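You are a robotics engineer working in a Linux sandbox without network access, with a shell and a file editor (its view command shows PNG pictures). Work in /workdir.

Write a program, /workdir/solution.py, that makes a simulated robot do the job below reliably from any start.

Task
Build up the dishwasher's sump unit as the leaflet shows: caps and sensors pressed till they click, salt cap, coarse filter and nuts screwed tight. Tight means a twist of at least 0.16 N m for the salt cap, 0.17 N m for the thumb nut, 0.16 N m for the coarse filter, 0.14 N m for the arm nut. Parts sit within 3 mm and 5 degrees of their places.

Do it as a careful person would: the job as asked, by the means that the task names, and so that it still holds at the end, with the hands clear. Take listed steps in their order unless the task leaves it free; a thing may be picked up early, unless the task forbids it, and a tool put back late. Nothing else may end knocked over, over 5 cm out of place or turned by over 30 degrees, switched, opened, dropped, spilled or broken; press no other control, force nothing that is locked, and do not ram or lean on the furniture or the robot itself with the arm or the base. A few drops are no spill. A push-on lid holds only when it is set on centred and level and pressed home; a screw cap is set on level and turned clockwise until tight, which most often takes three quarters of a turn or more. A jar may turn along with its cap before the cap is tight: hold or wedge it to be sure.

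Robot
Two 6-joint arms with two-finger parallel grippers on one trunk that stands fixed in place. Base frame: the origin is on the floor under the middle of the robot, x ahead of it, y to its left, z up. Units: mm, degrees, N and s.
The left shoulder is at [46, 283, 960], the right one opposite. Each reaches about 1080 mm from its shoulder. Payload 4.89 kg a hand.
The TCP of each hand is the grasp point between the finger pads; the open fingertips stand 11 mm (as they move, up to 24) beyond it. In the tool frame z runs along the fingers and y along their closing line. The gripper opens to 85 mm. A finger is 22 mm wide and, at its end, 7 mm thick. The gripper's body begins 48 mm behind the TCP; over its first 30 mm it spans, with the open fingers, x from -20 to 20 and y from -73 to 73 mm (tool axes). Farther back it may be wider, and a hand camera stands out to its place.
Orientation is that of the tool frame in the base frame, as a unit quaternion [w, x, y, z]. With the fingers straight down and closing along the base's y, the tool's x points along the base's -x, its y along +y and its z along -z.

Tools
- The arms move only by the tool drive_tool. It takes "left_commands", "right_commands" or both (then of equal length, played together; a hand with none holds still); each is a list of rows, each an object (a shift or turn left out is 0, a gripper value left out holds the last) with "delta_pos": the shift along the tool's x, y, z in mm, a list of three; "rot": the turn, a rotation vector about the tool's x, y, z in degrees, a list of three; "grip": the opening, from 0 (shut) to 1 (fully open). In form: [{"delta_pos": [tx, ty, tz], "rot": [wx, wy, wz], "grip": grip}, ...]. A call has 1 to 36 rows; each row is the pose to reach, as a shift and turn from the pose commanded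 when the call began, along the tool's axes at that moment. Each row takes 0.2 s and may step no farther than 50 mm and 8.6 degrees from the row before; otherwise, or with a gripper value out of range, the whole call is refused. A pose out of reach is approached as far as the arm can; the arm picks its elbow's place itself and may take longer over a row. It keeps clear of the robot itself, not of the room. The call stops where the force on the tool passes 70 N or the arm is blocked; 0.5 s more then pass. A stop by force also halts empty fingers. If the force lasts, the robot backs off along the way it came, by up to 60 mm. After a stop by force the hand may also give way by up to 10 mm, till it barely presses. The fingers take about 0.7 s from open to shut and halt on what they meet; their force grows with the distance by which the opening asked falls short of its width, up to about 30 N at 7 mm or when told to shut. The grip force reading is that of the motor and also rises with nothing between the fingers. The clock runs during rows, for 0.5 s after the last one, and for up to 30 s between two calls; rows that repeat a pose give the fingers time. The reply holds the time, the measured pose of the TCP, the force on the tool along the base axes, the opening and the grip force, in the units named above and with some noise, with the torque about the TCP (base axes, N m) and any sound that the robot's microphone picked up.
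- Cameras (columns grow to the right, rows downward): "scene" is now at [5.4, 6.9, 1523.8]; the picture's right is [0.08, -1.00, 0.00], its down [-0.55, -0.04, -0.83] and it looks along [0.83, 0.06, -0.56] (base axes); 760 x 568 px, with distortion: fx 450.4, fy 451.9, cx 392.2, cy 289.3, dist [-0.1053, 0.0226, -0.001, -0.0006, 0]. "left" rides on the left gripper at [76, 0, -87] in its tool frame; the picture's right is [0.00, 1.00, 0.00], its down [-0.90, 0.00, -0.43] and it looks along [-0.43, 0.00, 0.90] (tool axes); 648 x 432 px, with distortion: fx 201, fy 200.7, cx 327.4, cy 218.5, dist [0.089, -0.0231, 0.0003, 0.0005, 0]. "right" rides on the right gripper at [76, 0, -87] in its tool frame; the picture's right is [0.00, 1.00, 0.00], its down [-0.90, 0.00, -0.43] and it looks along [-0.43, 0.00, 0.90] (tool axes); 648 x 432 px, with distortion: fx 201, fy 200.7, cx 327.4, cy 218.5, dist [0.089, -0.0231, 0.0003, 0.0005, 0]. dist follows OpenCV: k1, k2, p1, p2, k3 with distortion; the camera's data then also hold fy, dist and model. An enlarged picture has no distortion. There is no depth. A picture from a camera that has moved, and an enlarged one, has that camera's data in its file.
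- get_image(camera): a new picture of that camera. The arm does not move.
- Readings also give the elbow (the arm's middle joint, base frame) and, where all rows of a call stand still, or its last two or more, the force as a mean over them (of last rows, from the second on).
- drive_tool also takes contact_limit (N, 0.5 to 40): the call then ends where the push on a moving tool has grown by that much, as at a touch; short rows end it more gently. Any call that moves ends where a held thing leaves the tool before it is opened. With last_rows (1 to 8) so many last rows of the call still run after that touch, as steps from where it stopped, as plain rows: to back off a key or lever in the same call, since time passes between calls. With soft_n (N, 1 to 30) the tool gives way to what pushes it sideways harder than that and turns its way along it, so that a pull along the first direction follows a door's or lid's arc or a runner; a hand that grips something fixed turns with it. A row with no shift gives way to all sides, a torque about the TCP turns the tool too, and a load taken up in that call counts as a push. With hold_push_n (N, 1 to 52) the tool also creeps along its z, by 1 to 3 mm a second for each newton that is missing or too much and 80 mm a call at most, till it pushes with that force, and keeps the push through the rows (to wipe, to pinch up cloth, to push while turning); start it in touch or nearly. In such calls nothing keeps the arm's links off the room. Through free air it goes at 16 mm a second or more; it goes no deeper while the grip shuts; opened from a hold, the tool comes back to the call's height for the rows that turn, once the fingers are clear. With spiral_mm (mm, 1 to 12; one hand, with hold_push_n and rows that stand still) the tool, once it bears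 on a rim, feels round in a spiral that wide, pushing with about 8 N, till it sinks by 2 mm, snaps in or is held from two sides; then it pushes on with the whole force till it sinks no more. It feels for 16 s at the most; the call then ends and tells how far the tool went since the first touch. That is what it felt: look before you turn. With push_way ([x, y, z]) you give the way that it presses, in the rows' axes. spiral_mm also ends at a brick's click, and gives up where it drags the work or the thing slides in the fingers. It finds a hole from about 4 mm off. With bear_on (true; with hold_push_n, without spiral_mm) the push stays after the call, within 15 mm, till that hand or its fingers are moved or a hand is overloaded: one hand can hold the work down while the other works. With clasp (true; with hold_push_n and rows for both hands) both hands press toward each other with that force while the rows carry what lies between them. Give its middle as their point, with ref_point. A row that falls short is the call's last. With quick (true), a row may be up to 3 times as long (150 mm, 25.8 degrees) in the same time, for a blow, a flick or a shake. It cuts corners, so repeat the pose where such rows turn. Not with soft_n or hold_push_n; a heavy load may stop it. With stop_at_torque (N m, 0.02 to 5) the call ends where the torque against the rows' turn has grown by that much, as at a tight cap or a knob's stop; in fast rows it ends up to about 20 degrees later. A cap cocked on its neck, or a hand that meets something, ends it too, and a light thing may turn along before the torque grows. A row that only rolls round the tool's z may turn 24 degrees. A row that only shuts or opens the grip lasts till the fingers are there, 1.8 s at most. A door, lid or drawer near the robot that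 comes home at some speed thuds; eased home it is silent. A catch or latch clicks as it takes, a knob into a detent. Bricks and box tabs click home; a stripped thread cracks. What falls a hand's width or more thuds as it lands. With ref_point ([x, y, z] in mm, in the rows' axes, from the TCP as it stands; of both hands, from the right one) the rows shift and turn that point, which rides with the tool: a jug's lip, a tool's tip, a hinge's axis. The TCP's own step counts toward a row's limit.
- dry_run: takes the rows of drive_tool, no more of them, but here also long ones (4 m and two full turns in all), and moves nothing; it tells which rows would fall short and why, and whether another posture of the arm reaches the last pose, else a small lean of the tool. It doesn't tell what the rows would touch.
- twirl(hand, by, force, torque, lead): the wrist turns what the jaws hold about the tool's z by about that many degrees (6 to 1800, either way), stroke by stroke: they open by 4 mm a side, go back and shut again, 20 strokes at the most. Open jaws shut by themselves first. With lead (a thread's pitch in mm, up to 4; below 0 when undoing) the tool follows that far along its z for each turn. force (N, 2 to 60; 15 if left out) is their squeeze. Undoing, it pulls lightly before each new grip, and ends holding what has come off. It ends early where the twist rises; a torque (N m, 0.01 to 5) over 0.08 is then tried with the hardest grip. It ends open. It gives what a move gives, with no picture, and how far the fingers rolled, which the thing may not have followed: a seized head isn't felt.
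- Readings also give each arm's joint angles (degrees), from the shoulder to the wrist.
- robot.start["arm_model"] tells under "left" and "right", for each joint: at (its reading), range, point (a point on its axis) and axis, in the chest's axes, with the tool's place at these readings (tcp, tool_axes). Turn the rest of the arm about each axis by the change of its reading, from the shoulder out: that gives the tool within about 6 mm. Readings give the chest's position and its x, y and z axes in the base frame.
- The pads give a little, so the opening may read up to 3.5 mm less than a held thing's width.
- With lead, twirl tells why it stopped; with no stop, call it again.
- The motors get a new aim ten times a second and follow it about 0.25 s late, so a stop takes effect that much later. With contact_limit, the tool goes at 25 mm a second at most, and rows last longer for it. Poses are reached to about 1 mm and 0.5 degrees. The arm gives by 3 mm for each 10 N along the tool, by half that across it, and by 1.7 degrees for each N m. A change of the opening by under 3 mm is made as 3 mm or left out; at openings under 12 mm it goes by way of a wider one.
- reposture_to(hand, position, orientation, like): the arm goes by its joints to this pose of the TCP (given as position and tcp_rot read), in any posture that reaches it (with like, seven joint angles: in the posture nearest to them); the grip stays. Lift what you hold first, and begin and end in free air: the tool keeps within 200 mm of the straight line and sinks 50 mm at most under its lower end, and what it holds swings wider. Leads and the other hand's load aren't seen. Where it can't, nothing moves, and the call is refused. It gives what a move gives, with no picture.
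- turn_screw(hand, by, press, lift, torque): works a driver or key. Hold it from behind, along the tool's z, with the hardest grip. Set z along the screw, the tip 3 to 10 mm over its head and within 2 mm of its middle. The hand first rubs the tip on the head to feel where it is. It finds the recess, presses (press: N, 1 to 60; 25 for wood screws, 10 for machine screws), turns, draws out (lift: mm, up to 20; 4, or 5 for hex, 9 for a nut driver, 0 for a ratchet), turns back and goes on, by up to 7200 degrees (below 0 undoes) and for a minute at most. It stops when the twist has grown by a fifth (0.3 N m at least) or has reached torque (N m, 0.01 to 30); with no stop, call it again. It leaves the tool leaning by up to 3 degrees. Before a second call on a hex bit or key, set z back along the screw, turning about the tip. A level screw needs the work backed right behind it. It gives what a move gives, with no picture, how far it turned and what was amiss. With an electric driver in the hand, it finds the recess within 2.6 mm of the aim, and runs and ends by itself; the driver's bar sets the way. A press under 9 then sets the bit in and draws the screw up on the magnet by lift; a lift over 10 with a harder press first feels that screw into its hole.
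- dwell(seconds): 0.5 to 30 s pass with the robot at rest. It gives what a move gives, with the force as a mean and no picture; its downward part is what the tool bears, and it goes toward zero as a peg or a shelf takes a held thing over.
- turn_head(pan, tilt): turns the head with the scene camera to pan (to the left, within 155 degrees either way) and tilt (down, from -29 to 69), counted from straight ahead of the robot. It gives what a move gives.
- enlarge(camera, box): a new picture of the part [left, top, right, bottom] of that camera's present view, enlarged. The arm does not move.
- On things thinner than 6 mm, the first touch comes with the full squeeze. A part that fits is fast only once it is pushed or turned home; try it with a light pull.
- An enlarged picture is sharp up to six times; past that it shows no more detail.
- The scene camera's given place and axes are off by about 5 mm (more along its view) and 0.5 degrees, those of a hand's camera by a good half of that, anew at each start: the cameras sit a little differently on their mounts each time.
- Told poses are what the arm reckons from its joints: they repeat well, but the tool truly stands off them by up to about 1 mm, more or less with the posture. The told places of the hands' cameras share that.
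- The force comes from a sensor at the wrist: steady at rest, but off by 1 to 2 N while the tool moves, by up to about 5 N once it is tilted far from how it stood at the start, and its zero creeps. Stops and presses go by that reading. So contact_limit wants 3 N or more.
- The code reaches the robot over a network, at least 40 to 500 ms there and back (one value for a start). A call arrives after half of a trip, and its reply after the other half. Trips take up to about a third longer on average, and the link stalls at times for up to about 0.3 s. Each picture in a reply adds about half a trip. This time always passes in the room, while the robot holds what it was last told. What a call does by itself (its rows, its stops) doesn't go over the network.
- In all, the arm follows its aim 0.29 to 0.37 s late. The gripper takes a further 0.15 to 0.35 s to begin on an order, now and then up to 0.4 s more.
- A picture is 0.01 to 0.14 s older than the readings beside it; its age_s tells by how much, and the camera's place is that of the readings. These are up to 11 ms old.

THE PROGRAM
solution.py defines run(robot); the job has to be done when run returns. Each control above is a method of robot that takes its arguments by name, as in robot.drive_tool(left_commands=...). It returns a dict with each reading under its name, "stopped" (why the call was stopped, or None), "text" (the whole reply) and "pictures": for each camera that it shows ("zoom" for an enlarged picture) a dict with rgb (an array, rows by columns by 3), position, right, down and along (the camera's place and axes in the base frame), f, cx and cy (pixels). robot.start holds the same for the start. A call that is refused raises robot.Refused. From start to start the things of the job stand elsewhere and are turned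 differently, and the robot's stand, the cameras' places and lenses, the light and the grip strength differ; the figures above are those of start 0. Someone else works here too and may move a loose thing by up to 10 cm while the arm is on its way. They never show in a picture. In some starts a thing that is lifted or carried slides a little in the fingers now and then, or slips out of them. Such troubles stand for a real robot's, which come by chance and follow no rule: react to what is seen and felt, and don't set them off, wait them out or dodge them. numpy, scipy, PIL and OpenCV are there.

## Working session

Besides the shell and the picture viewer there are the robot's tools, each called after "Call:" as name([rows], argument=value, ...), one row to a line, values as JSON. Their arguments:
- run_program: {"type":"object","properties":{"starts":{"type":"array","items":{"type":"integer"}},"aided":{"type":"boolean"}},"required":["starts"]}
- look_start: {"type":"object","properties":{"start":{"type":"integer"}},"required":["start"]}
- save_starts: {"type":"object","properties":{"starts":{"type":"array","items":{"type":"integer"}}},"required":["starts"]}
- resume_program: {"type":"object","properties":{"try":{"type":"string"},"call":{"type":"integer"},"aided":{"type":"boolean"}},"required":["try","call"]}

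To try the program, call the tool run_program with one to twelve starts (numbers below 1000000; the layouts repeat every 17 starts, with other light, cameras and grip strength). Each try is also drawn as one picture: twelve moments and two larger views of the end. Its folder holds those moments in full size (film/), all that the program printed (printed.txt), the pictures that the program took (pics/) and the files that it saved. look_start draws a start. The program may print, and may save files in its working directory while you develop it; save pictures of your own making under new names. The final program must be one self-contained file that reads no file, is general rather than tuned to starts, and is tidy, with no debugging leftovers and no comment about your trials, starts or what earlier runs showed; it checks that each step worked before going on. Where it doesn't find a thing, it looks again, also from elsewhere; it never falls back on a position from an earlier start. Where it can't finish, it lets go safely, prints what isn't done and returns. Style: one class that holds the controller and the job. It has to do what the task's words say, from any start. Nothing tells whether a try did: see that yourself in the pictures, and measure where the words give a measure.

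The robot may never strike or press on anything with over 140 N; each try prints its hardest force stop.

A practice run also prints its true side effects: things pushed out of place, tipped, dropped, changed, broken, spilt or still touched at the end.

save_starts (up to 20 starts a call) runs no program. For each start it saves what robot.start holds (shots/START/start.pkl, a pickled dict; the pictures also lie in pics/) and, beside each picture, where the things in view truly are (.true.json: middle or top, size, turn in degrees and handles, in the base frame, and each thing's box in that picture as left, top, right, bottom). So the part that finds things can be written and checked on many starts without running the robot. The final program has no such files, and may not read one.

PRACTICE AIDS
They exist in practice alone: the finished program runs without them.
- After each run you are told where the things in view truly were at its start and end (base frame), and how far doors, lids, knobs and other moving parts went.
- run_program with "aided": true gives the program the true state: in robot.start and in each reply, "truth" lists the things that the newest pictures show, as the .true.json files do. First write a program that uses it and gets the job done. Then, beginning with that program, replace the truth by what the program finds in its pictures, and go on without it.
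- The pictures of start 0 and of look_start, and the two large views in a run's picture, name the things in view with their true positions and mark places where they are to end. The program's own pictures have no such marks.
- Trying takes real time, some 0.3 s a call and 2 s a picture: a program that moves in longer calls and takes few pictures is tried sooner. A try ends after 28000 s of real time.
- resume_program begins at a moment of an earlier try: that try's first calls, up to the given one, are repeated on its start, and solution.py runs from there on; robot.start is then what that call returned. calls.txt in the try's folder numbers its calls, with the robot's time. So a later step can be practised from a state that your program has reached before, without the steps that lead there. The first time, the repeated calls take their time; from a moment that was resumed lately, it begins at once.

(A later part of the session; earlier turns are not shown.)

```bash
cd /workdir; cat src/30_see* src/33_base*
```

```text
    # ---- Pictures

    def picture(self, camera, box):
        picture = self.call('enlarge', camera=camera, box=list(map(float, box)))['pictures']['zoom']
        axes = Rotation.from_matrix(np.column_stack([picture['right'], picture['down'], picture['along']]))
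        return SimpleNamespace(image=cv2.GaussianBlur(picture['rgb'].astype(np.float32), (0, 0), 0.8), source=camera,
                               camera=frame(picture['position'], axes.as_rotvec(degrees=True)), f=picture['f'],
                               centre=np.array([picture['cx'], picture['cy']]), fingers=[], maps={})

    def look(self, hand, point, radius):
        """An enlarged picture of what lies within `radius` of a point."""
        lens = self.lens[hand]
        x, y, depth = placed(inv(self.tool(hand) @ self.mount[hand]), point)
        square = min((x * x + y * y) / depth ** 2, 3)
        scale = lens['f'] / max(depth, 20) * (1 + lens['dist'][0] * square + lens['dist'][1] * square ** 2)
        size = np.array(lens['rgb'].shape[1::-1], float)
        half = size * np.clip(radius * scale * np.sqrt(1 + square) / size[1], 1 / 12, 0.495)
        middle = np.clip((lens['cx'] + scale * x, lens['cy'] + scale * y), half + 0.1, size - half - 0.1)
        view = self.picture(hand, np.append(middle - half, middle + half))
        tool = view.camera @ inv(CAMERA)
        self.drift[hand] = tool[:3, 3] - self.told(hand)[:3, 3]
        view.tool = frame(self.bias[hand]) @ tool
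        view.camera, view.fingers = view.tool @ self.mount[hand], [(self.gripper(self.width(hand)), view.tool)]
        return view

    def gripper(self, width):
        """The shape of the fingers, as far as they get in the camera's way."""
        tip, half = self.fingertip(width), width / 2
        finger = ((12.5, half - 0.5, half + 9, tip - 38, tip + 1.5), (15, half + 6, half + 22, tip - 50, tip - 8),
                  (21, half - 2, 75, -80, tip - 36), (21, 0, 45, -80, -46))
        return solid(boxes=[(-x, x, *sorted((side * y0, side * y1)), z0, z1)
                            for x, y0, y1, z0, z1 in finger for side in (1, -1)])

    def face(self, hand, point, distance, aside, slant=0):
        """Brings the hand's camera to about `distance` from a point, moved `aside` by that share of the distance
        and leaning toward the robot by `slant` or as much more as the arm needs."""
        self.use(hand)
        poses = np.array([frame(point, (0, -lean, 0)) @ frame((76 - 0.15 * far, aside * distance, far - 87)) @ DOWN
                          for far in distance + np.arange(0, 200, 40) for lean in range(slant, 60, 10)])
        gaps = self.clearance(hand, poses, self.hand_balls(30, OPEN), self.obstacles(), 30)
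        usable = np.flatnonzero(self.reaches(hand, poses) & (gaps > 22))
        self.travel(hand, poses[usable[0]] if len(usable) else self.within_reach(hand, poses[-3]), OPEN)

    def look_at(self, hand, kind, pose, margin=12):
        points = placed(pose, self.hull(kind.shape))
        middle = (points.min(0) + points.max(0)) / 2
        return self.look(hand, middle, norm(points - middle, axis=1).max() + margin)

    def around(self, part, pose=None):
        """The shapes and poses of the other parts and the base, as far as they may hide a part at this pose."""
        others = [(other.kind.shape, other.pose) for other in self.parts if other is not part and other.pose is not None
                  and (pose is None or norm(other.pose[:3, 3] - pose[:3, 3]) < 100 + other.kind.length)]
        return others + [(BASE, self.base)]

    @staticmethod
    def project(view, points):
        local = (points - view.camera[:3, 3]) @ view.camera[:3, :3]
        depth = np.maximum(local[..., 2], 1)
        return local[..., :2] / depth[..., None] * view.f + view.centre, depth

    @staticmethod
    def hidden(shape, pose, points, eye, skin=0.12):
        """Which points the shape hides from the eye; a `skin` below zero swells the shape."""
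        points, eye = placed(inv(pose), points), placed(inv(pose), eye)
        rays = eye - points + 1e-9
        covered = np.zeros(len(points), bool)
        if len(shape.tubes):
            radius, foot, top, bore, x, y = shape.tubes.T
            px, py, pz, (dx, dy, dz) = points[:, :1] - x, points[:, 1:2] - y, points[:, 2:], rays.T[..., None]
            length = dx * dx + dy * dy + 1e-9
            nearest = -(px * dx + py * dy) / length
            miss = (px * px + py * py) / length - nearest ** 2
            outer = np.sqrt(np.maximum((radius - skin) ** 2 / length - miss, 0))
            inner = np.sqrt(np.maximum((bore + skin) ** 2 / length - miss, 0)) * (bore > 0)
            first, second = (foot + skin - pz) / dz, (top - skin - pz) / dz
            enter = np.maximum(np.maximum(np.minimum(first, second), nearest - outer), 0)
            leave = np.minimum(np.maximum(first, second), nearest + outer)
            covered |= ((top > foot) & (leave > enter) & ((enter < nearest - inner) | (leave > nearest + inner))).any(1)
        if len(shape.boxes):
            first = (shape.boxes[:, 0::2] + skin - points[:, None]) / rays[:, None]
            second = (shape.boxes[:, 1::2] - skin - points[:, None]) / rays[:, None]
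            enter, leave = np.minimum(first, second).max(2), np.maximum(first, second).min(2)
            covered |= (np.minimum(leave, 1) > np.maximum(enter, 0)).any(1)
        return covered

    def in_view(self, view, points, others=()):
        """Which points lie in the picture, hidden neither by the fingers nor by other things."""
        pixels, depth = self.project(view, points)
        seen = (depth > 10) & (pixels > 4).all(1) & (pixels < np.array(view.image.shape[1::-1]) - 5).all(1)
        for things, skin in ((view.fingers, 0), (others, -1)):
            for shape, pose in things:
                seen[seen] = ~self.hidden(shape, pose, points[seen], view.camera[:3, 3], skin)
        return seen

    def edges(self, view, shape, pose, others=(), gap=1.5, most=50):
        """Points and tangents along the edges of the shape that the picture shows."""
        eye = placed(inv(pose), view.camera[:3, 3])
        points, tangents, lines = [], [], list(shape.lines)
        for radius, foot, top, bore, x, y in shape.tubes:
            rims = [(radius, top)] + [(radius, foot)] * bool(top > foot)
            rims += [(bore, top + shape.bevel if eye[2] > foot else foot)] * bool(bore)
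            for size, z in rims:
                angles = np.linspace(0, 2 * np.pi, int(np.clip(2 * np.pi * size / gap, 8, 2 * most)), endpoint=False)
                cos, sin = np.cos(angles), np.sin(angles)
                facing = (eye[0] - x) * cos + (eye[1] - y) * sin - size
                inset = shape.bevel * (not points) * ((facing > 0) | (facing < z - eye[2]))
                points.append(np.column_stack([x + (size - inset) * cos, y + (size - inset) * sin, z + inset]))
                tangents.append(np.column_stack([-sin, cos, 0 * cos]))
            distance = np.hypot(eye[0] - x, eye[1] - y)
            if distance > radius:
                for angle in np.arctan2(eye[1] - y, eye[0] - x) + np.arccos(radius / distance) * np.array([1, -1]):
                    lines.append(np.array([(x + radius * np.cos(angle), y + radius * np.sin(angle), z) for z in (foot, top)]))
        for box in shape.boxes if not len(shape.lines) else ():
            corners = np.array([(x, y, z) for x in box[:2] for y in box[2:4] for z in box[4:]])
            lines += [corners[[i, i + bit]] for bit in (1, 2, 4) for i in range(8) if not i & bit]
        for start, end in lines:
            count = int(min(norm(end - start) / gap, most))
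            points.append(start + np.outer((np.arange(count) + 0.5) / max(count, 1), end - start))
            tangents.append(np.tile(unit(end - start), (count, 1)))
        points, tangents = placed(pose, np.vstack(points)), np.vstack(tangents) @ pose[:3, :3].T
        seen = ~self.hidden(shape, pose, points, view.camera[:3, 3])
        seen[seen] = self.in_view(view, points[seen], others)
        cells = self.project(view, points[seen])[0] * norm(eye) / view.f // (0.8 * gap)
        seen = np.flatnonzero(seen)[np.unique(cells @ (1, 4096), return_index=True)[1]]
        return points[seen], tangents[seen]

    def match(self, view, points, tangents, reach):
        """For each edge point: how far off the picture's edge lies, how clear it is, and the way in which that counts."""
        pixels, depth = self.project(view, points)
        along = unit(self.project(view, points + 0.01 * tangents)[0] - pixels)
        across, scale = along[:, ::-1] * (1, -1), view.f / depth
        step, ticks = np.maximum(reach * scale / 12, 0.4)[:, None], np.arange(-13, 14)
        apart, strips = np.maximum(step, 1.5), []
        for side in (-1, 0, 1):
            where = (pixels + side * along * apart)[:, None] + across[:, None] * (step * ticks)[..., None]
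            strips.append(cv2.remap(view.image, where.astype(np.float32), None, cv2.INTER_LINEAR, borderMode=cv2.BORDER_REPLICATE))
        profile = sum(strips) / 3
        slope = norm(profile[:, 2:] - profile[:, :-2], axis=2)
        askew = norm(strips[2] - strips[0], axis=2)[:, 1:-1] * step / apart / (slope + 1e-6)
        slope /= np.minimum(2 * step, 3) * (np.sqrt(profile.mean((1, 2)))[:, None] + 3)
        straight = 1 / (1 + (askew[:, 1:-1] / 0.4) ** 4)
        merit = (slope[:, 1:-1] >= slope[:, 2:]) & (slope[:, 1:-1] > slope[:, :-2])
        merit = merit * straight * np.sqrt(slope[:, 1:-1]) * np.exp(-0.5 * (ticks[2:-2] / 7.2) ** 2)
        index, best = np.arange(len(points)), merit.argmax(1)
        before, peak, after = (slope[index, best + k] for k in range(3))
        found = merit[index, best] > 0
        offsets = ticks[2:-2][best] + found * 0.5 * (before - after) / np.minimum(before - 2 * peak + after, -1e-6)
        ways = np.column_stack([across, -(across * (pixels - view.centre)).sum(1) / view.f]) @ view.camera[:3, :3].T
        return offsets * step[:, 0] / scale, found * straight[index, best] * peak ** 2 / (peak ** 2 + 0.04), ways

    def fit(self, views, shape, pose, slack, others=(), reaches=(3, 3, 2, 1.5, 1, 1), about=None):
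        """Lays the shape's edges on those in the pictures; gives its pose and the share of the edges that were found.

        `slack` tells how far the pose may be off, along and about the axes of the frame `about`.
        Of several pictures, each may lie a little off from the others."""
        about = frame(placed(pose, (0, 0, shape.tubes[:, 2].max() / 2))) if about is None else about
        slack = np.concatenate([slack[:3], np.radians(slack[3:]), np.full(3 * len(views), 0.3 * (len(views) > 1))])
        first, change, stiffness, score = pose, np.zeros(len(slack)), 1 / (slack + 1e-6) ** 2, 0.0
        for reach in reaches:
            normal, pull, hits = np.diag(stiffness), -stiffness * change, []
            for number, view in enumerate(views):
                own = slice(6 + 3 * number, 9 + 3 * number)
                points, tangents = self.edges(view, shape, frame(change[own]) @ pose, others)
                if len(points):
                    offsets, weights, ways = self.match(view, points, tangents, reach)
                    hits += list(weights * np.exp(-(offsets / 0.6) ** 2))
                    weights = weights / (1 + (4 * offsets / reach) ** 2) / (0.6 * reach) ** 2
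                    rows = np.zeros((len(points), len(slack)))
                    rows[:, :6] = np.hstack([ways @ about[:3, :3], np.cross(points - about[:3, 3], ways) @ about[:3, :3]])
                    rows[:, own] = ways
                    normal, pull = normal + rows.T @ (rows * weights[:, None]), pull + rows.T @ (offsets * weights)
            change += np.linalg.solve(normal, pull)
            pose = about @ frame(change[:3], np.degrees(change[3:6])) @ inv(about) @ first
            score = sum(hits) / (len(hits) + 5)
        return pose, score

    # ---- Finding the base

    def find_base(self):
        """Finds the base roughly with the head's camera, then exactly with the camera of each hand."""
        for hand in SIDES:
            self.park(hand)
        for pan in (0, 20, -20):
            self.call('turn_head', pan=pan, tilt=42)
            height, width = self.robot.start['pictures']['scene']['rgb'].shape[:2]
            view = self.picture('scene', np.array([width, height] * 2) * (1, 1, 5, 5) / 6)
            shifts, found = lattice(60, 60, 6), []
            for spot in np.vstack([lattice(240, 360, 120) + (880, 0, z) for z in (760, 810, 860)]):
                for pose in frame(spot, np.outer(np.arange(-18, 19, 6), UP)):
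                    scores = self.scan([view], BASE, pose, shifts, 4)
                    found.append((scores.max(), frame(shifts[scores.argmax()]) @ pose))
            found.sort(key=lambda entry: -entry[0])
            base, score = max((self.fit([view], BASE, pose, (30, 30, 30, 0, 0, 5), reaches=(12, 10, 8, 6, 4, 3, 3, 3))
                               for _, pose in found[:6]), key=lambda entry: entry[1])
            if score > 0.22:
                self.move_base(base)
                if all(self.calibrate(hand) for hand in SIDES):
                    return
        raise RuntimeError('the sump base was not found')

    def move_base(self, pose):
        """Notes a new pose of the base, which takes along the parts that are on their seats."""
        base = frame(pose[:3, 3], UP * yaw_of(pose))
        for part in self.parts:
            if part.on_seat:
                part.pose = base @ inv(self.base) @ part.pose
        self.base, self.bench = base, self.bench if self.grey else base

    def calibrate(self, hand):
        """Finds how the hand's camera sits on its mount and what colour the plate has in it; tells whether that worked."""
        self.use(hand)
        views = []
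        for lean, bearing, back, height in ((0, 0, 90, 170), (0, 65, 70, 120), (25, 0, 20, 120), (0, -65, 70, 120)):
            spot = self.base[:3, 3] + (-back, SIDES[hand] * 20, height)
            pose = frame(spot, (0, 0, bearing - SIDES[hand] * 15)) @ frame(turn=(0, -lean, 0)) @ DOWN
            self.travel(hand, self.within_reach(hand, pose), OPEN)
            views += [self.look(hand, placed(self.base, point), 75) for point in ((0, 75, 0), (10, -65, 0))]
        fitted = [(part.kind.shape, part.pose) for part in self.parts if part.on_seat]
        base, score = self.adjust(hand, views, self.base, fitted)
        if score < 0.7:
            base, score = self.adjust(hand, views, base, fitted)
        if score < 0.55:
            return False
        if hand == 'left':
            self.move_base(base)
        else:
            self.bias[hand] = self.bias[hand] + self.base[:3, 3] - base[:3, 3]
        plate = placed(base, lattice(90, 130, 10))
        colours = [self.sample(view.image[None], self.project(view, plate[self.in_view(view, plate, fitted)])[0], 1)
                   for view in views]
        self.grey[hand] = np.median(tint(np.vstack(colours)), 0)
        return True

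    def adjust(self, hand, views, first, others):
        """Fits the base and the camera's mount together; gives the base's pose and the share of its edges found."""
        base, change, self.mount[hand] = first, np.zeros(12), CAMERA
        stiffness = 1 / np.array([20, 20, 20, 0.003, 0.003, 0.05, 3, 3, 3, 0.007, 0.007, 0.007]) ** 2
        for reach in (30, 15, 8, 6, 5, 4, 3, 3, 2, 2, 1.5, 1.5, 1, 1, 1):
            normal, pull = np.diag(stiffness), -stiffness * change
            for view in views:
                view.camera = view.tool @ self.mount[hand]
                points, tangents = self.edges(view, BASE, base, others)
                if len(points):
                    offsets, weights, ways = self.match(view, points, tangents, reach)
                    if reach > 6:
                        shifts = lattice(reach, reach, reach / 15)
                        scores = self.scan([view], BASE, base, shifts, 0.5 + reach / 20)
                        offsets, weights = ways @ shifts[scores.argmax()], scores.max() ** 2
                    weights = weights / (1 + (4 * offsets / reach) ** 2) / (0.6 * min(reach, 6)) ** 2
                    axes = view.camera[:3, :3]
                    rows = np.hstack([ways, np.cross(points - base[:3, 3], ways),
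                                      -ways @ axes, -np.cross(points - view.camera[:3, 3], ways) @ axes])
                    normal, pull = normal + rows.T @ (rows * weights[:, None]), pull + rows.T @ (offsets * weights)
            change += np.linalg.solve(normal, pull)
            base = frame(first[:3, 3] + change[:3], np.degrees(change[3:6])) @ frame(turn=turn_of(first))
            self.mount[hand] = CAMERA @ frame(change[6:9], np.degrees(change[9:]))
        return base, self.fit(views, BASE, base, np.zeros(6), others, reaches=(1,))[1]

    def find_seat(self, view, part, pose):
        """The part's place as a picture shows it, while the part itself is at `pose`. Follows a base that has slid."""
        others = self.around(part)[:-1] + [(part.kind.shape, pose)]
        about = frame(placed(self.base, part.place[:3, 3] * (1, 1, 0)))
        base, score = self.fit([view], BASE, self.base, (3, 3, 0.5, 0.1, 0.1, 1), others, (8, 6, 4, 3, 2, 1.5, 1, 1), about)
        if score < 0.3:
            return None
        seat = frame(placed(base, part.place[:3, 3]), UP * yaw_of(base))
        self.move_base(frame(UP * (self.base[2, 3] - base[2, 3])) @ base)
        for carrier in self.parts:
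            if carrier.name == part.kind.carrier:
                others = self.around(carrier, carrier.pose)[:-1] + [(part.kind.shape, pose)]
                found, score = self.fit([view], carrier.kind.shape, base @ carrier.place, (0.7, 0.7, 0, 0, 0, 0), others, (2, 1.5, 1))
                if score > 0.3:
                    seat[:2, 3] = placed(found @ inv(carrier.place), part.place[:3, 3])[:2]
        return seat
```

```bash
cd /workdir; cat src/35_find* 
```

```text
    # ---- Finding the parts

    @staticmethod
    def maps(view, cell, point):
        """The picture at about `cell` mm a pixel near a point: its scale, its edges by direction, all edges, its colours."""
        factor = int(np.clip(round(cell * view.f / norm(point - view.camera[:3, 3])), 1, 8))
        if factor not in view.maps:
            image = cv2.resize(view.image, None, fx=1 / factor, fy=1 / factor, interpolation=cv2.INTER_AREA)
            dx, dy = (cv2.Sobel(image, cv2.CV_32F, k, 1 - k, scale=1 / 8) for k in (1, 0))
            energy = (dx * dx + dy * dy).sum(2) / (np.sqrt(image.mean(2)) + 3) ** 2
            strength = energy / (energy + 0.15) * (energy > 0.5 * cv2.dilate(energy, np.ones((3, 3))))
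            angle = np.arctan2(2 * (dx * dy).sum(2), (dx * dx - dy * dy).sum(2))
            layers = [cv2.dilate(strength * np.maximum(np.cos(angle - k * np.pi / 6), 0) ** 3, np.ones((3, 3))) for k in range(12)]
            layers = [cv2.GaussianBlur(layer, (0, 0), 0.7) - 0.5 * cv2.blur(layer, (21, 21)) for layer in layers]
            view.maps[factor] = factor, np.array(layers), strength, tint(image)
        return view.maps[factor]

    @staticmethod
    def sample(layers, pixels, factor, index=0):
        columns, rows = np.moveaxis(((pixels + 0.5) / factor).astype(int), -1, 0)
        return layers[index, np.clip(rows, 0, layers.shape[1] - 1), np.clip(columns, 0, layers.shape[2] - 1)]

    def directions(self, view, points, tangents):
        """The layers of a picture's maps in which edges with these tangents show."""
        along = self.project(view, points + 0.01 * tangents)[0] - self.project(view, points)[0]
        return np.round(np.arctan2(along[:, 0], -along[:, 1]) * 12 / np.pi).astype(int) % 12

    def likeness(self, view, kind, tints):
        """How well colours in a picture agree with that of a kind of part."""
        spread = 0.08 + 0.25 * norm(kind.colour[:2])
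        misfit = (((tints - self.grey[view.source] - kind.colour) / (spread, spread, 0.6)) ** 2).sum(-1)
        return np.maximum(np.exp(-misfit / 2), (tints[..., 2] > GLARE) & (kind.colour[2] > 0))

    def colour_share(self, views, kind, pose, shifts=np.zeros((1, 3)), others=()):
        """How much of the part's body has the part's colour in the pictures, for each shift of the pose."""
        points, found = placed(pose, kind.body), [np.zeros((2, len(shifts)))]
        for view in views:
            factor, _, _, tints = self.maps(view, 0.8, pose[:3, 3])
            pixels = self.project(view, points[self.in_view(view, points, others)][:, None] + shifts)[0]
            found.append(self.likeness(view, kind, self.sample(tints[None], pixels, factor)))
        return np.vstack(found).mean(0)

    def scan(self, views, shape, pose, shifts, cell=0.8):
        """How well the shape's edges meet those in the pictures, for each shift of the pose."""
        found = [np.zeros((8, len(shifts)))]
        for view in views:
            factor, layers, _, _ = self.maps(view, cell, pose[:3, 3])
            points, tangents = self.edges(view, shape, pose, gap=5 * cell)
            pixels, index = self.project(view, points)[0], self.directions(view, points, tangents)
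            moved = self.project(view, pose[:3, 3] + shifts)[0] - self.project(view, pose[:3, 3])[0]
            found.append(self.sample(layers, pixels[:, None] + moved, factor, index[:, None]))
        return np.vstack(found).mean(0)

    def on_mat(self, view, points):
        """Which points show the mat's colour."""
        tints = tint(self.sample(view.image[None], self.project(view, points)[0], 1))
        return norm((tints - self.grey[view.source])[:, :2] - MAT_COLOUR, axis=1) < 0.12

    def ground(self, points):
        """The height of the plate or else of the mat under the points."""
        local = placed(inv(self.base), points)
        return self.base[2, 3] + MAT * ((abs(local[..., 0]) > 98) | (abs(local[..., 1]) > 140))

    def seeds(self, views, part, spots, count, upright):
        """The spots at which the pictures best show the part's colour within its rim, or within any edges."""
        radius, foot, top = part.kind.shape.tubes[0, :3]
        heights = [top] if upright else [(foot + top) / 2, min(radius, 12)]
        points = np.vstack([np.column_stack([spots[:, :2], self.ground(spots) + height]) for height in heights])
        points = points[~self.taken(points, part)]
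        angles = np.radians(np.arange(0, 360, 18))
        rim = radius * np.column_stack([np.cos(angles), np.sin(angles), 0 * angles])
        total, times = np.zeros(len(points)), np.full(len(points), 0.5)
        for view in views:
            seen = np.flatnonzero(self.in_view(view, points, self.around(part)))
            if len(seen):
                middle = points[seen].mean(0)
                factor, layers, strength, tints = self.maps(view, 1.3, middle)
                size = radius * view.f / factor / norm(middle - view.camera[:3, 3])
                pixels = self.project(view, points[seen])[0]
                colour = cv2.GaussianBlur(self.likeness(view, part.kind, tints), (0, 0), 0.55 * size)
                colour = self.sample(colour[None], pixels, factor)
                times[seen] += 1
                seen, pixels, colour = seen[colour > 0.1], pixels[colour > 0.1], colour[colour > 0.1]
                if upright:
                    index = self.directions(view, middle + rim, np.cross(UP, rim))
                    edges = self.sample(layers, self.project(view, points[seen, None] + rim)[0], factor, index).mean(1)
                    total[seen] += edges * np.minimum(colour, 0.4)
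                else:
                    edges = cv2.GaussianBlur(self.unexplained(view, strength, factor, part), (0, 0), 0.8 * size)
                    total[seen] += colour * self.sample(edges[None], pixels, factor)
        signs = total / times
        seeds, least = [], 0.4 * signs.max(initial=0)
        while len(seeds) < count and signs.max(initial=0) > least:
            seeds.append(points[signs.argmax()])
            signs[norm(points[:, :2] - seeds[-1][:2], axis=1) < radius + 8] = 0
        return seeds

    def unexplained(self, view, strength, factor, part):
        """A picture's edges without those of the other parts, the base and the mat."""
        known = np.zeros(strength.shape, np.uint8)
        for shape, pose in self.around(part)[:-1] + view.fingers:
            pixels, depth = self.project(view, placed(pose, self.hull(shape)))
            if depth.min() > 10 and len(shape.tubes):
                cv2.fillConvexPoly(known, cv2.convexHull((pixels / factor).astype(np.int32)), 1)
        for shape, pose in ((BASE, self.base), (BENCH, self.bench)):
            for pixel in self.project(view, self.edges(view, shape, pose, gap=1, most=900)[0])[0] / factor:
                cv2.circle(known, pixel.astype(int).tolist(), 2, 1, -1)
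        return strength * (1 - cv2.dilate(known, np.ones((5, 5))))

    def taken(self, points, part):
        """Which points lie within the outline of some other part, at about its height."""
        within = np.zeros(len(points), bool)
        for shape, pose in self.around(part)[:-1]:
            x, y, z = placed(inv(pose), points).T
            for radius, foot, top, _, cx, cy in shape.tubes:
                within |= (np.hypot(x - cx, y - cy) < radius + 3) & (z > foot - 12) & (z < top + 12)
            for x0, x1, y0, y1, z0, z1 in shape.boxes:
                within |= (x > x0 - 6) & (x < x1 + 6) & (y > y0 - 6) & (y < y1 + 6) & (z > z0 - 12) & (z < z1 + 25)
        return within

    def settle(self, views, part, pose, upright, spin=True):
        """Fits a part from a rough pose, upright on the ground or lying freely, and judges the result."""
        kind, others = part.kind, self.around(part, pose)
        if spin and not kind.round:
            spins = pose @ frame(turn=np.outer(np.arange(0, 180, min(10, 250 / kind.length)), UP))
            pose = max(spins, key=lambda spun: self.scan(views, kind.shape, spun, lattice(1.5, 1.5, 1.5)).max())
        slack = (4, 4, 0, 0, 0) if upright else (4, 4, 4, 12, 12)
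        about = frame(placed(pose, kind.middle), turn_of(pose))
        pose, share = self.fit(views, kind.shape, pose, slack + (0 if kind.round else 10,), others, about=about)
        trust = min(1, self.colour_share(views, kind, pose, others=others)[0] / 0.4)
        trust *= min(1, sum(self.in_view(view, placed(pose, kind.body), others).mean() for view in views) / 1.8) ** 0.5
        bare = []
        for view in views:
            limbs = placed(pose, kind.limbs)
            bare += list(self.on_mat(view, limbs[self.in_view(view, limbs, others)]))
        if bare and norm(kind.colour[:2] - MAT_COLOUR) > 0.2:
            trust *= 1 - 0.4 * np.mean(bare)
        middle, tilt = placed(pose, kind.middle), tilt_of(pose)
        border = min(abs(BENCH.boxes[0, :4] - placed(inv(self.bench), middle)[[0, 0, 1, 1]]))
        gap = placed(pose, self.hull(kind.shape))[:, 2].min() - self.ground(middle)
        if (border > kind.radius + 8 and (6 < tilt < 68 or 108 < tilt < 172)) or not -12 < gap < 4:
            trust *= 0.75
        trust *= 0.85 if tilt > 135 else 1
        count = sum(len(self.edges(view, kind.shape, pose, others)[0]) for view in views)
        return SimpleNamespace(name=part.name, pose=pose, score=share * trust, weight=(share * trust - 0.25) * count ** 0.5)

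    def guess(self, views, part, seed, upright):
        """The likeliest ways in which the part rests at a seed, the best first."""
        kind, middle, hull, found = part.kind, part.kind.middle, self.hull(part.kind.core), []
        shifts = lattice(4, 4, 2) if upright else np.vstack([lattice(12, 12, 2) - UP * drop for drop in (0, 4, 8)])
        views = [view for view in views if self.in_view(view, seed[None])[0]]
        for tilt in TILTS[:1] if upright else TILTS:
            for heading in np.linspace(0, 2 * np.pi, max(1, round(24 * np.sin(np.radians(tilt)))), endpoint=False):
                pose = frame(turn=(tilt * np.cos(heading), tilt * np.sin(heading), 0))
                pose[:2, 3] = (seed - placed(pose, middle))[:2]
                pose[2, 3] = self.ground(seed) - (placed(pose, hull)[:, 2].min() if tilt else 0)
                scores = self.scan(views, kind.core, pose, shifts) * np.sqrt(self.colour_share(views, kind, pose, shifts))
                found.append((scores.max(), frame(shifts[scores.argmax()]) @ pose))
        found.sort(key=lambda entry: -entry[0])
        return sorted((self.settle(views, part, pose, upright) for _, pose in found[:8]), key=lambda match: -match.weight)

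    def polish(self, views, part, match):
        """Tips a fitted pose a little to each side and fits again, for as long as that gets better."""
        for _ in range(3):
            about, before = match.pose @ frame(part.kind.middle), match.score
            tries = [self.settle(views, part, about @ frame(turn=turn) @ inv(about) @ match.pose, False, not any(turn))
                     for turn in ((0, 0, 0), (6, 0, 0), (-6, 0, 0), (0, 6, 0), (0, -6, 0))]
            match = max(tries + [match], key=lambda match: match.weight)
            if match.score < before + 0.02:
                break
        return match

    def inspect(self, part):
        """Looks at a part from close by and from several sides, and notes its pose, or None if it isn't there."""
        kind, middle, views = part.kind, placed(part.pose, part.kind.middle), []
        hand, outward = 'left' if middle[1] > 0 else 'right', np.sign(middle[1] - self.base[1, 3])
        for aside, slant in ((0.45, 0), (-0.2, 25), (-0.45, 0)):
            self.face(hand, middle, 220, outward * aside, slant)
            if not views:
                self.review([self.look(hand, middle, 140)], part)
            views.append(self.look_at(hand, kind, part.pose, 22))
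            match = self.settle(views, part, part.pose, False, False)
            if len(views) == 2 and match.score > 0.5 and tilt_of(match.pose) < 4:
                break
        else:
            found = [match] + self.guess(views, part, placed(match.pose, kind.middle) if match.score > 0.3 else middle, False)[:3]
            match = max((self.polish(views, part, match) if match.score > 0.15 else match for match in found),
                        key=lambda match: match.weight)
        part.pose = match.pose if match.score > 0.3 else None
        level = min(self.base[2, 3] + np.array([0, MAT, TABLE]), key=lambda level: abs(level - match.pose[2, 3]))
        if part.pose is not None and tilt_of(match.pose) < 5 and abs(level - match.pose[2, 3]) < 3:
            upright = frame((*placed(match.pose, kind.middle)[:2], level), UP * yaw_of(match.pose))
            part.pose = self.settle(views, part, upright, True, False).pose

    def review(self, views, but=None):
        """Forgets the loose parts that the pictures should show but don't."""
        for part in self.parts:
            if part is not but and part.pose is not None and not part.on_seat:
                body, others = placed(part.pose, part.kind.body), self.around(part, part.pose)
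                clear = [view for view in views if self.in_view(view, body, others).all()]
                if clear and self.fit(clear, part.kind.shape, part.pose, (2, 2, 0.5, 0, 0, 0), others)[1] < 0.2:
                    part.pose = None

    def survey(self, turn):
        """Pictures of the whole mat, from other places at each turn."""
        views = []
        for hand, side in SIDES.items():
            for aside in (-0.4, 0.4):
                self.face(hand, placed(self.bench, (-50, side * 315, MAT)), 380 - 25 * turn, side * aside, 12 * turn)
                views += [self.look(hand, placed(self.bench, (x, side * y, MAT + 10)), 120)
                          for y in ((315, 0) if aside < 0 else (315,)) for x in (-135, 35)]
        return views

    def candidates(self, views, spots, upright):
        """What the pictures show of the missing parts at these spots, the most convincing first."""
        found = []
        for part in {part.name: part for part in self.parts if part.pose is None}.values():
            seeds = self.seeds(views, part, spots, 3, True)
            if not upright:
                seeds += [seed for seed in self.seeds(views, part, spots, 4, False)
                          if not any(norm(seed[:2] - first[:2]) < 8 for first in seeds)]
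            found += [self.guess(views, part, seed, upright)[0] for seed in seeds]
        return sorted((match for match in found if match.score > (0.4 if upright else 0.2)), key=lambda match: -match.score)

    def find_parts(self):
        """Searches for the parts whose places aren't known; doubtful finds are looked at from close by."""
        for turn in range(3):
            if any(part.pose is None for part in self.parts):
                views = self.survey(turn)
                self.review(views)
                self.bench = self.fit(views, BENCH, self.bench, (3, 3, 0, 0, 0, 0.5), self.around(None), (8, 6, 4, 3, 2))[0]
                spots = placed(self.bench, lattice(190, 520, 3) + (-50, 0, 0))
                spots = spots if turn else spots[self.ground(spots) < self.base[2, 3]]
                for upright in (True, False):
                    for match in self.candidates(views, spots, upright):
                        part = next((part for part in self.parts if part.name == match.name and part.pose is None), None)
                        if part and not self.taken(placed(match.pose, part.kind.middle[None]), part)[0]:
                            part.pose = match.pose
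                            if not upright or match.score < 0.5:
                                self.inspect(part)

    def locate(self, part):
        """Makes sure where a loose part and its neighbours lie, searching anew for any that have gone."""
        for _ in range(3):
            known = [other for other in self.parts if other.pose is not None]
            if part.pose is not None:
                self.inspect(part)
                if all(other.pose is not None for other in known):
                    return
            self.find_parts()
        if part.pose is None:
            raise RuntimeError('the %s was not found' % part.name)
```

```bash
cd /workdir; cat src/40_plan* src/80_job* src/90*
```

```text
    # ---- Grasps

    def grasps(self, grip, leans):
        """All ways to take a grip, as tool poses in the part's frame, indexed by lean, depth and bearing."""
        depths = grip.depth * np.array([1, 0.65, 0.3, 0])
        return (frame(grip.point, np.outer(BEARINGS, UP)) @ frame(turn=np.outer(leans, (0, -1, 0)))[:, None, None]
                @ DOWN @ frame(np.outer(depths - self.fingertip(grip.width), UP))[:, None])

    def room(self, hand, poses, balls, part, shape, pose, rise):
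        """The gap around the open hand at each of the poses, with the part as this shape at that pose;
        far below zero where the hand can't come down from `rise` above."""
        own = np.array(self.columns(shape, pose))
        own[:, 4] = np.maximum(own[:, 4] - 3, 0)
        flat = poses.reshape(-1, 4, 4)
        usable = self.reaches(hand, flat) & self.reaches(hand, frame(UP * rise) @ flat) & (flat[:, 2, 2] < -0.3)
        gaps = np.full(len(flat), -99.0)
        if usable.any():
            gaps[usable] = self.clearance(hand, flat[usable], balls, np.vstack([self.obstacles(part), own]))
        return gaps.reshape(poses.shape[:-2])

    def merits(self, hand, poses, gaps):
        """How good poses are for their room, for the arm and for keeping the hand upright."""
        stretch, roll = self.posture(hand, poses)
        return (np.where(gaps > 2.5, np.minimum(gaps, 6), -99) - abs(roll) / 400 - np.maximum(stretch - 770, 0) / 50
                - (180 - tilt_of(poses)) / 40)

    def plan(self, part, goals, keyed, rise):
        """The best hand, grasp and goal for moving a part; the goals may be turned about their axes unless `keyed`."""
        kind, best, count, leans = part.kind, None, len(BEARINGS), np.arange(-140, 141, 10)
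        costs = (np.where(leans > 0, leans / 25, -leans / 100)[:, None] + np.array([0, 1, 2.5, 4]))[..., None, None]
        for (rank, grip), hand, play in product(enumerate(kind.grips), SIDES, (10, 6)):
            grasps, balls = self.grasps(grip, leans), self.hand_balls(grip.width, grip.width + play)
            takes = part.pose @ grasps
            taking = self.merits(hand, takes, self.room(hand, takes, balls, part, kind.shape, part.pose, 50))
            if grip.key is not None:
                taking[..., BEARINGS % 180 != grip.key] = -99
            for goal in goals if taking.max() > -50 else ():
                puts = goal @ grasps
                putting = self.merits(hand, puts, self.room(hand, puts, balls, part, kind.shape if keyed else kind.core, goal, rise))
                total = np.stack([taking + np.roll(putting, -turn, 2) for turn in range(1 if keyed else count)], -1)
                total -= costs + 1.2 * (10 - play) + 3 * rank
                lean, depth, bearing, turn = np.unravel_index(total.argmax(), total.shape)
                if total.max() > (best.merit if best else -50):
                    grasp = grasps[lean, depth, bearing]
                    best = SimpleNamespace(hand=hand, part=part, grip=grip, grasp=grasp, merit=total.max(), start=part.pose,
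                                           opening=grip.width + play,
                                           goal=puts[lean, depth, (bearing + turn) % count] @ inv(grasp))
        return best

    def elbow_room(self, part, points, spread=0.0):
        """How far points on the mat lie from all that stands there but the part, less `spread` times its height."""
        obstacles, local = self.obstacles(part), placed(inv(self.base), points)
        obstacles = obstacles[obstacles[:, 5] > MAT]
        apart = norm(np.maximum(abs(local[..., None, :2] - obstacles[:, :2]) - obstacles[:, 2:4], 0), axis=-1)
        return (apart - obstacles[:, 4] - spread * np.minimum(obstacles[:, 5] - MAT, 60)).min(-1)

    def plan_rest(self, part):
        """A plan for setting an awkwardly lying part on a free spot of the mat: upright, or else with its top to the robot."""
        kind, chosen = part.kind, []
        x0, x1, y0, y1 = BENCH.boxes[0, :4] + (kind.radius + 12) * np.array([1, -1, 1, -1])
        spots = placed(self.bench, [(x, y, MAT + 2) for x in np.arange(x0, x1, 10) for y in np.arange(y0, y1, 10)])
        gaps = self.elbow_room(part, spots, 0.5) - max(kind.radius, kind.length + 9)
        merits = np.minimum(gaps, 35) - norm(spots - part.pose[:3, 3], axis=1) / 20
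        for _ in range(3):
            chosen.append(spots[merits.argmax()])
            merits[norm(spots - chosen[-1], axis=1) < 50] = -999
        lying = frame(UP * kind.shape.tubes[:, 0].max(), (0, -90, 0)) @ frame(-UP * kind.height / 2)
        return ((kind.stands and self.plan(part, frame(chosen), False, 25))
                or self.plan(part, frame(chosen) @ lying, False, 25))

    def plan_push(self, part):
        """A plan for dragging a wedged part toward free space with one finger; the other keeps it from rolling away."""
        kind, best, leans, opening = part.kind, None, np.arange(-30, 31, 5), min(part.kind.height + 20, OPEN)
        hull, middle = placed(part.pose, self.hull(kind.shape, 4)), placed(part.pose, kind.middle)
        hand, balls = 'left' if middle[1] > 0 else 'right', self.hand_balls(opening, opening)
        grasps = frame((*middle[:2], self.ground(middle))) @ self.grasps(grip(opening, 0, 0), leans)[:, 0]
        grasps = np.vstack([frame(UP * height) @ grasps for height in (5, 8.5)])
        for bearing, aside, way in product(range(len(BEARINGS)), (0, -3, 3, -8, 8), (1, -1)):
            poses, ahead = grasps[:, bearing], way * grasps[0, bearing, :3, 1]
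            across = np.cross(UP, ahead)
            rear = ((hull - middle) @ ahead)[abs((hull - middle) @ across - aside) < 14].min()
            line = frame(aside * across + np.outer(rear + opening / 2 + np.arange(-4, 45, 12), ahead))
            rooms = self.elbow_room(part, hull + np.outer((12, 24, 44), ahead)[:, None]).min(1)
            if rooms[0] > -4:
                gaps = self.clearance(hand, (line @ poses[:, None]).reshape(-1, 4, 4), balls, self.obstacles(part))
                gaps = gaps.reshape(len(poses), -1).min(1) * self.reaches(hand, poses)
                merits = np.where(gaps > 1.5, np.minimum(gaps, 5), -99) + min(rooms[0], 0) + min(rooms[-1], 25) / 3
                merits -= abs(aside) / 4 + abs(self.posture(hand, poses)[1]) / 200 + (180 - tilt_of(poses)) / 20
                merits[len(leans):] -= 1
                if merits.max() > (best.merit if best else -10):
                    best = SimpleNamespace(hand=hand, opening=opening, merit=merits.max(), poses=line[[0, -1]] @ poses[merits.argmax()])
        if not best:
            raise RuntimeError('there is no room to take the %s' % part.name)
        return best

    def plan_strokes(self, part):
        """The hand, grasp and angle that give the longest strokes for screwing a part down."""
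        grip, best, count, leans = part.kind.grips[0], None, len(BEARINGS), np.arange(-40, 41, 5)
        grasps, balls = self.grasps(grip, leans)[:, :3], self.hand_balls(grip.width, grip.width + 8)
        seat = frame((*part.pose[:2, 3], (self.base @ part.place)[2, 3]), UP * yaw_of(part.pose))
        for hand in SIDES:
            gaps = self.room(hand, seat @ grasps, balls, part, part.kind.core, seat, 30)
            rolls = self.posture(hand, seat @ grasps)[1]
            for lean, depth, start in zip(*np.nonzero((gaps > 2.5) & (grip.key is None or BEARINGS % 180 == grip.key))):
                steps = (start - np.arange(17)) % count
                going = (gaps[lean, depth, steps[1:]] > 2.5) & (abs(np.diff(rolls[lean, depth, steps])) < 90)
                length = np.argmin(np.append(going, False))
                merit = (10 * length + 8 * min(gaps[lean, depth, steps[:length + 1]].min(), 6) - 2 * abs(leans[lean])
                         - 25 * depth - abs(rolls[lean, depth, start] + 5 * length) / 20)
                if length >= 4 and merit > (best.merit if best else -999):
                    best = SimpleNamespace(hand=hand, part=part, grip=grip, grasp=grasps[lean, depth, start], merit=merit,
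                                           opening=grip.width + 8, stroke=10 * length, lean=abs(leans[lean]))
        if not best:
            raise RuntimeError('there is no room to turn the %s' % part.name)
        return best

    # ---- The job

    def recover(self):
        """After a mishap: lays back what a hand still holds, opens the fingers and lifts the hands clear."""
        for hand, plan in self.held.items():
            if plan and self.width(hand) > plan.grip.width - 5:
                self.shift(hand, UP * 30, 10)
                plan.goal = plan.start
                self.set_down(plan)
            elif plan:
                self.held[hand], part, spot = None, plan.part, self.carried(plan)[:3, 3]
                seat = self.base @ part.place
                part.on_seat = norm((spot - seat[:3, 3])[:2]) < 15
                part.pose = plan.goal if part.on_seat else frame((*spot[:2], self.ground(spot)), turn_of(self.carried(plan)))
            elif self.tool(hand)[2, 3] < self.base[2, 3] + 120:
                self.set_fingers(hand, min(self.width(hand) + 8, OPEN))
                self.shift(hand, UP * 50, 10)

    def build(self, part):
        """Brings a part to its seat, fastens it there and checks it, in as many attempts as that takes."""
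        kind = part.kind
        for _ in range(10):
            try:
                height = self.check(part) if part.on_seat else None
                if height is None:
                    self.sounds = ''
                    self.bring(part)
                elif height < 2.5 and (part.fast or kind.fixing == 'set'):
                    part.done = True
                    return
                elif kind.fixing == 'set':
                    part.on_seat = False
                else:
                    part.fast = self.press(part) if kind.fixing == 'click' else self.screw(part)
            except (RuntimeError, self.robot.Refused) as trouble:
                print('With the %s: %s.' % (part.name, trouble))
                self.recover()
        raise RuntimeError('the %s could not be fitted' % part.name)

    def work(self):
        try:
            self.find_base()
            self.find_parts()
            for part in self.parts:
                self.build(part)
        except (RuntimeError, self.robot.Refused) as trouble:
            print('Giving up: %s.' % trouble)
        for hand in SIDES:
            self.park(hand)
        undone = [part.name for part in self.parts if not part.done]
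        print('Not done: %s.' % ', '.join(undone) if undone else 'The sump unit is built.')


def run(robot):
    SumpBuilder(robot).work()
```

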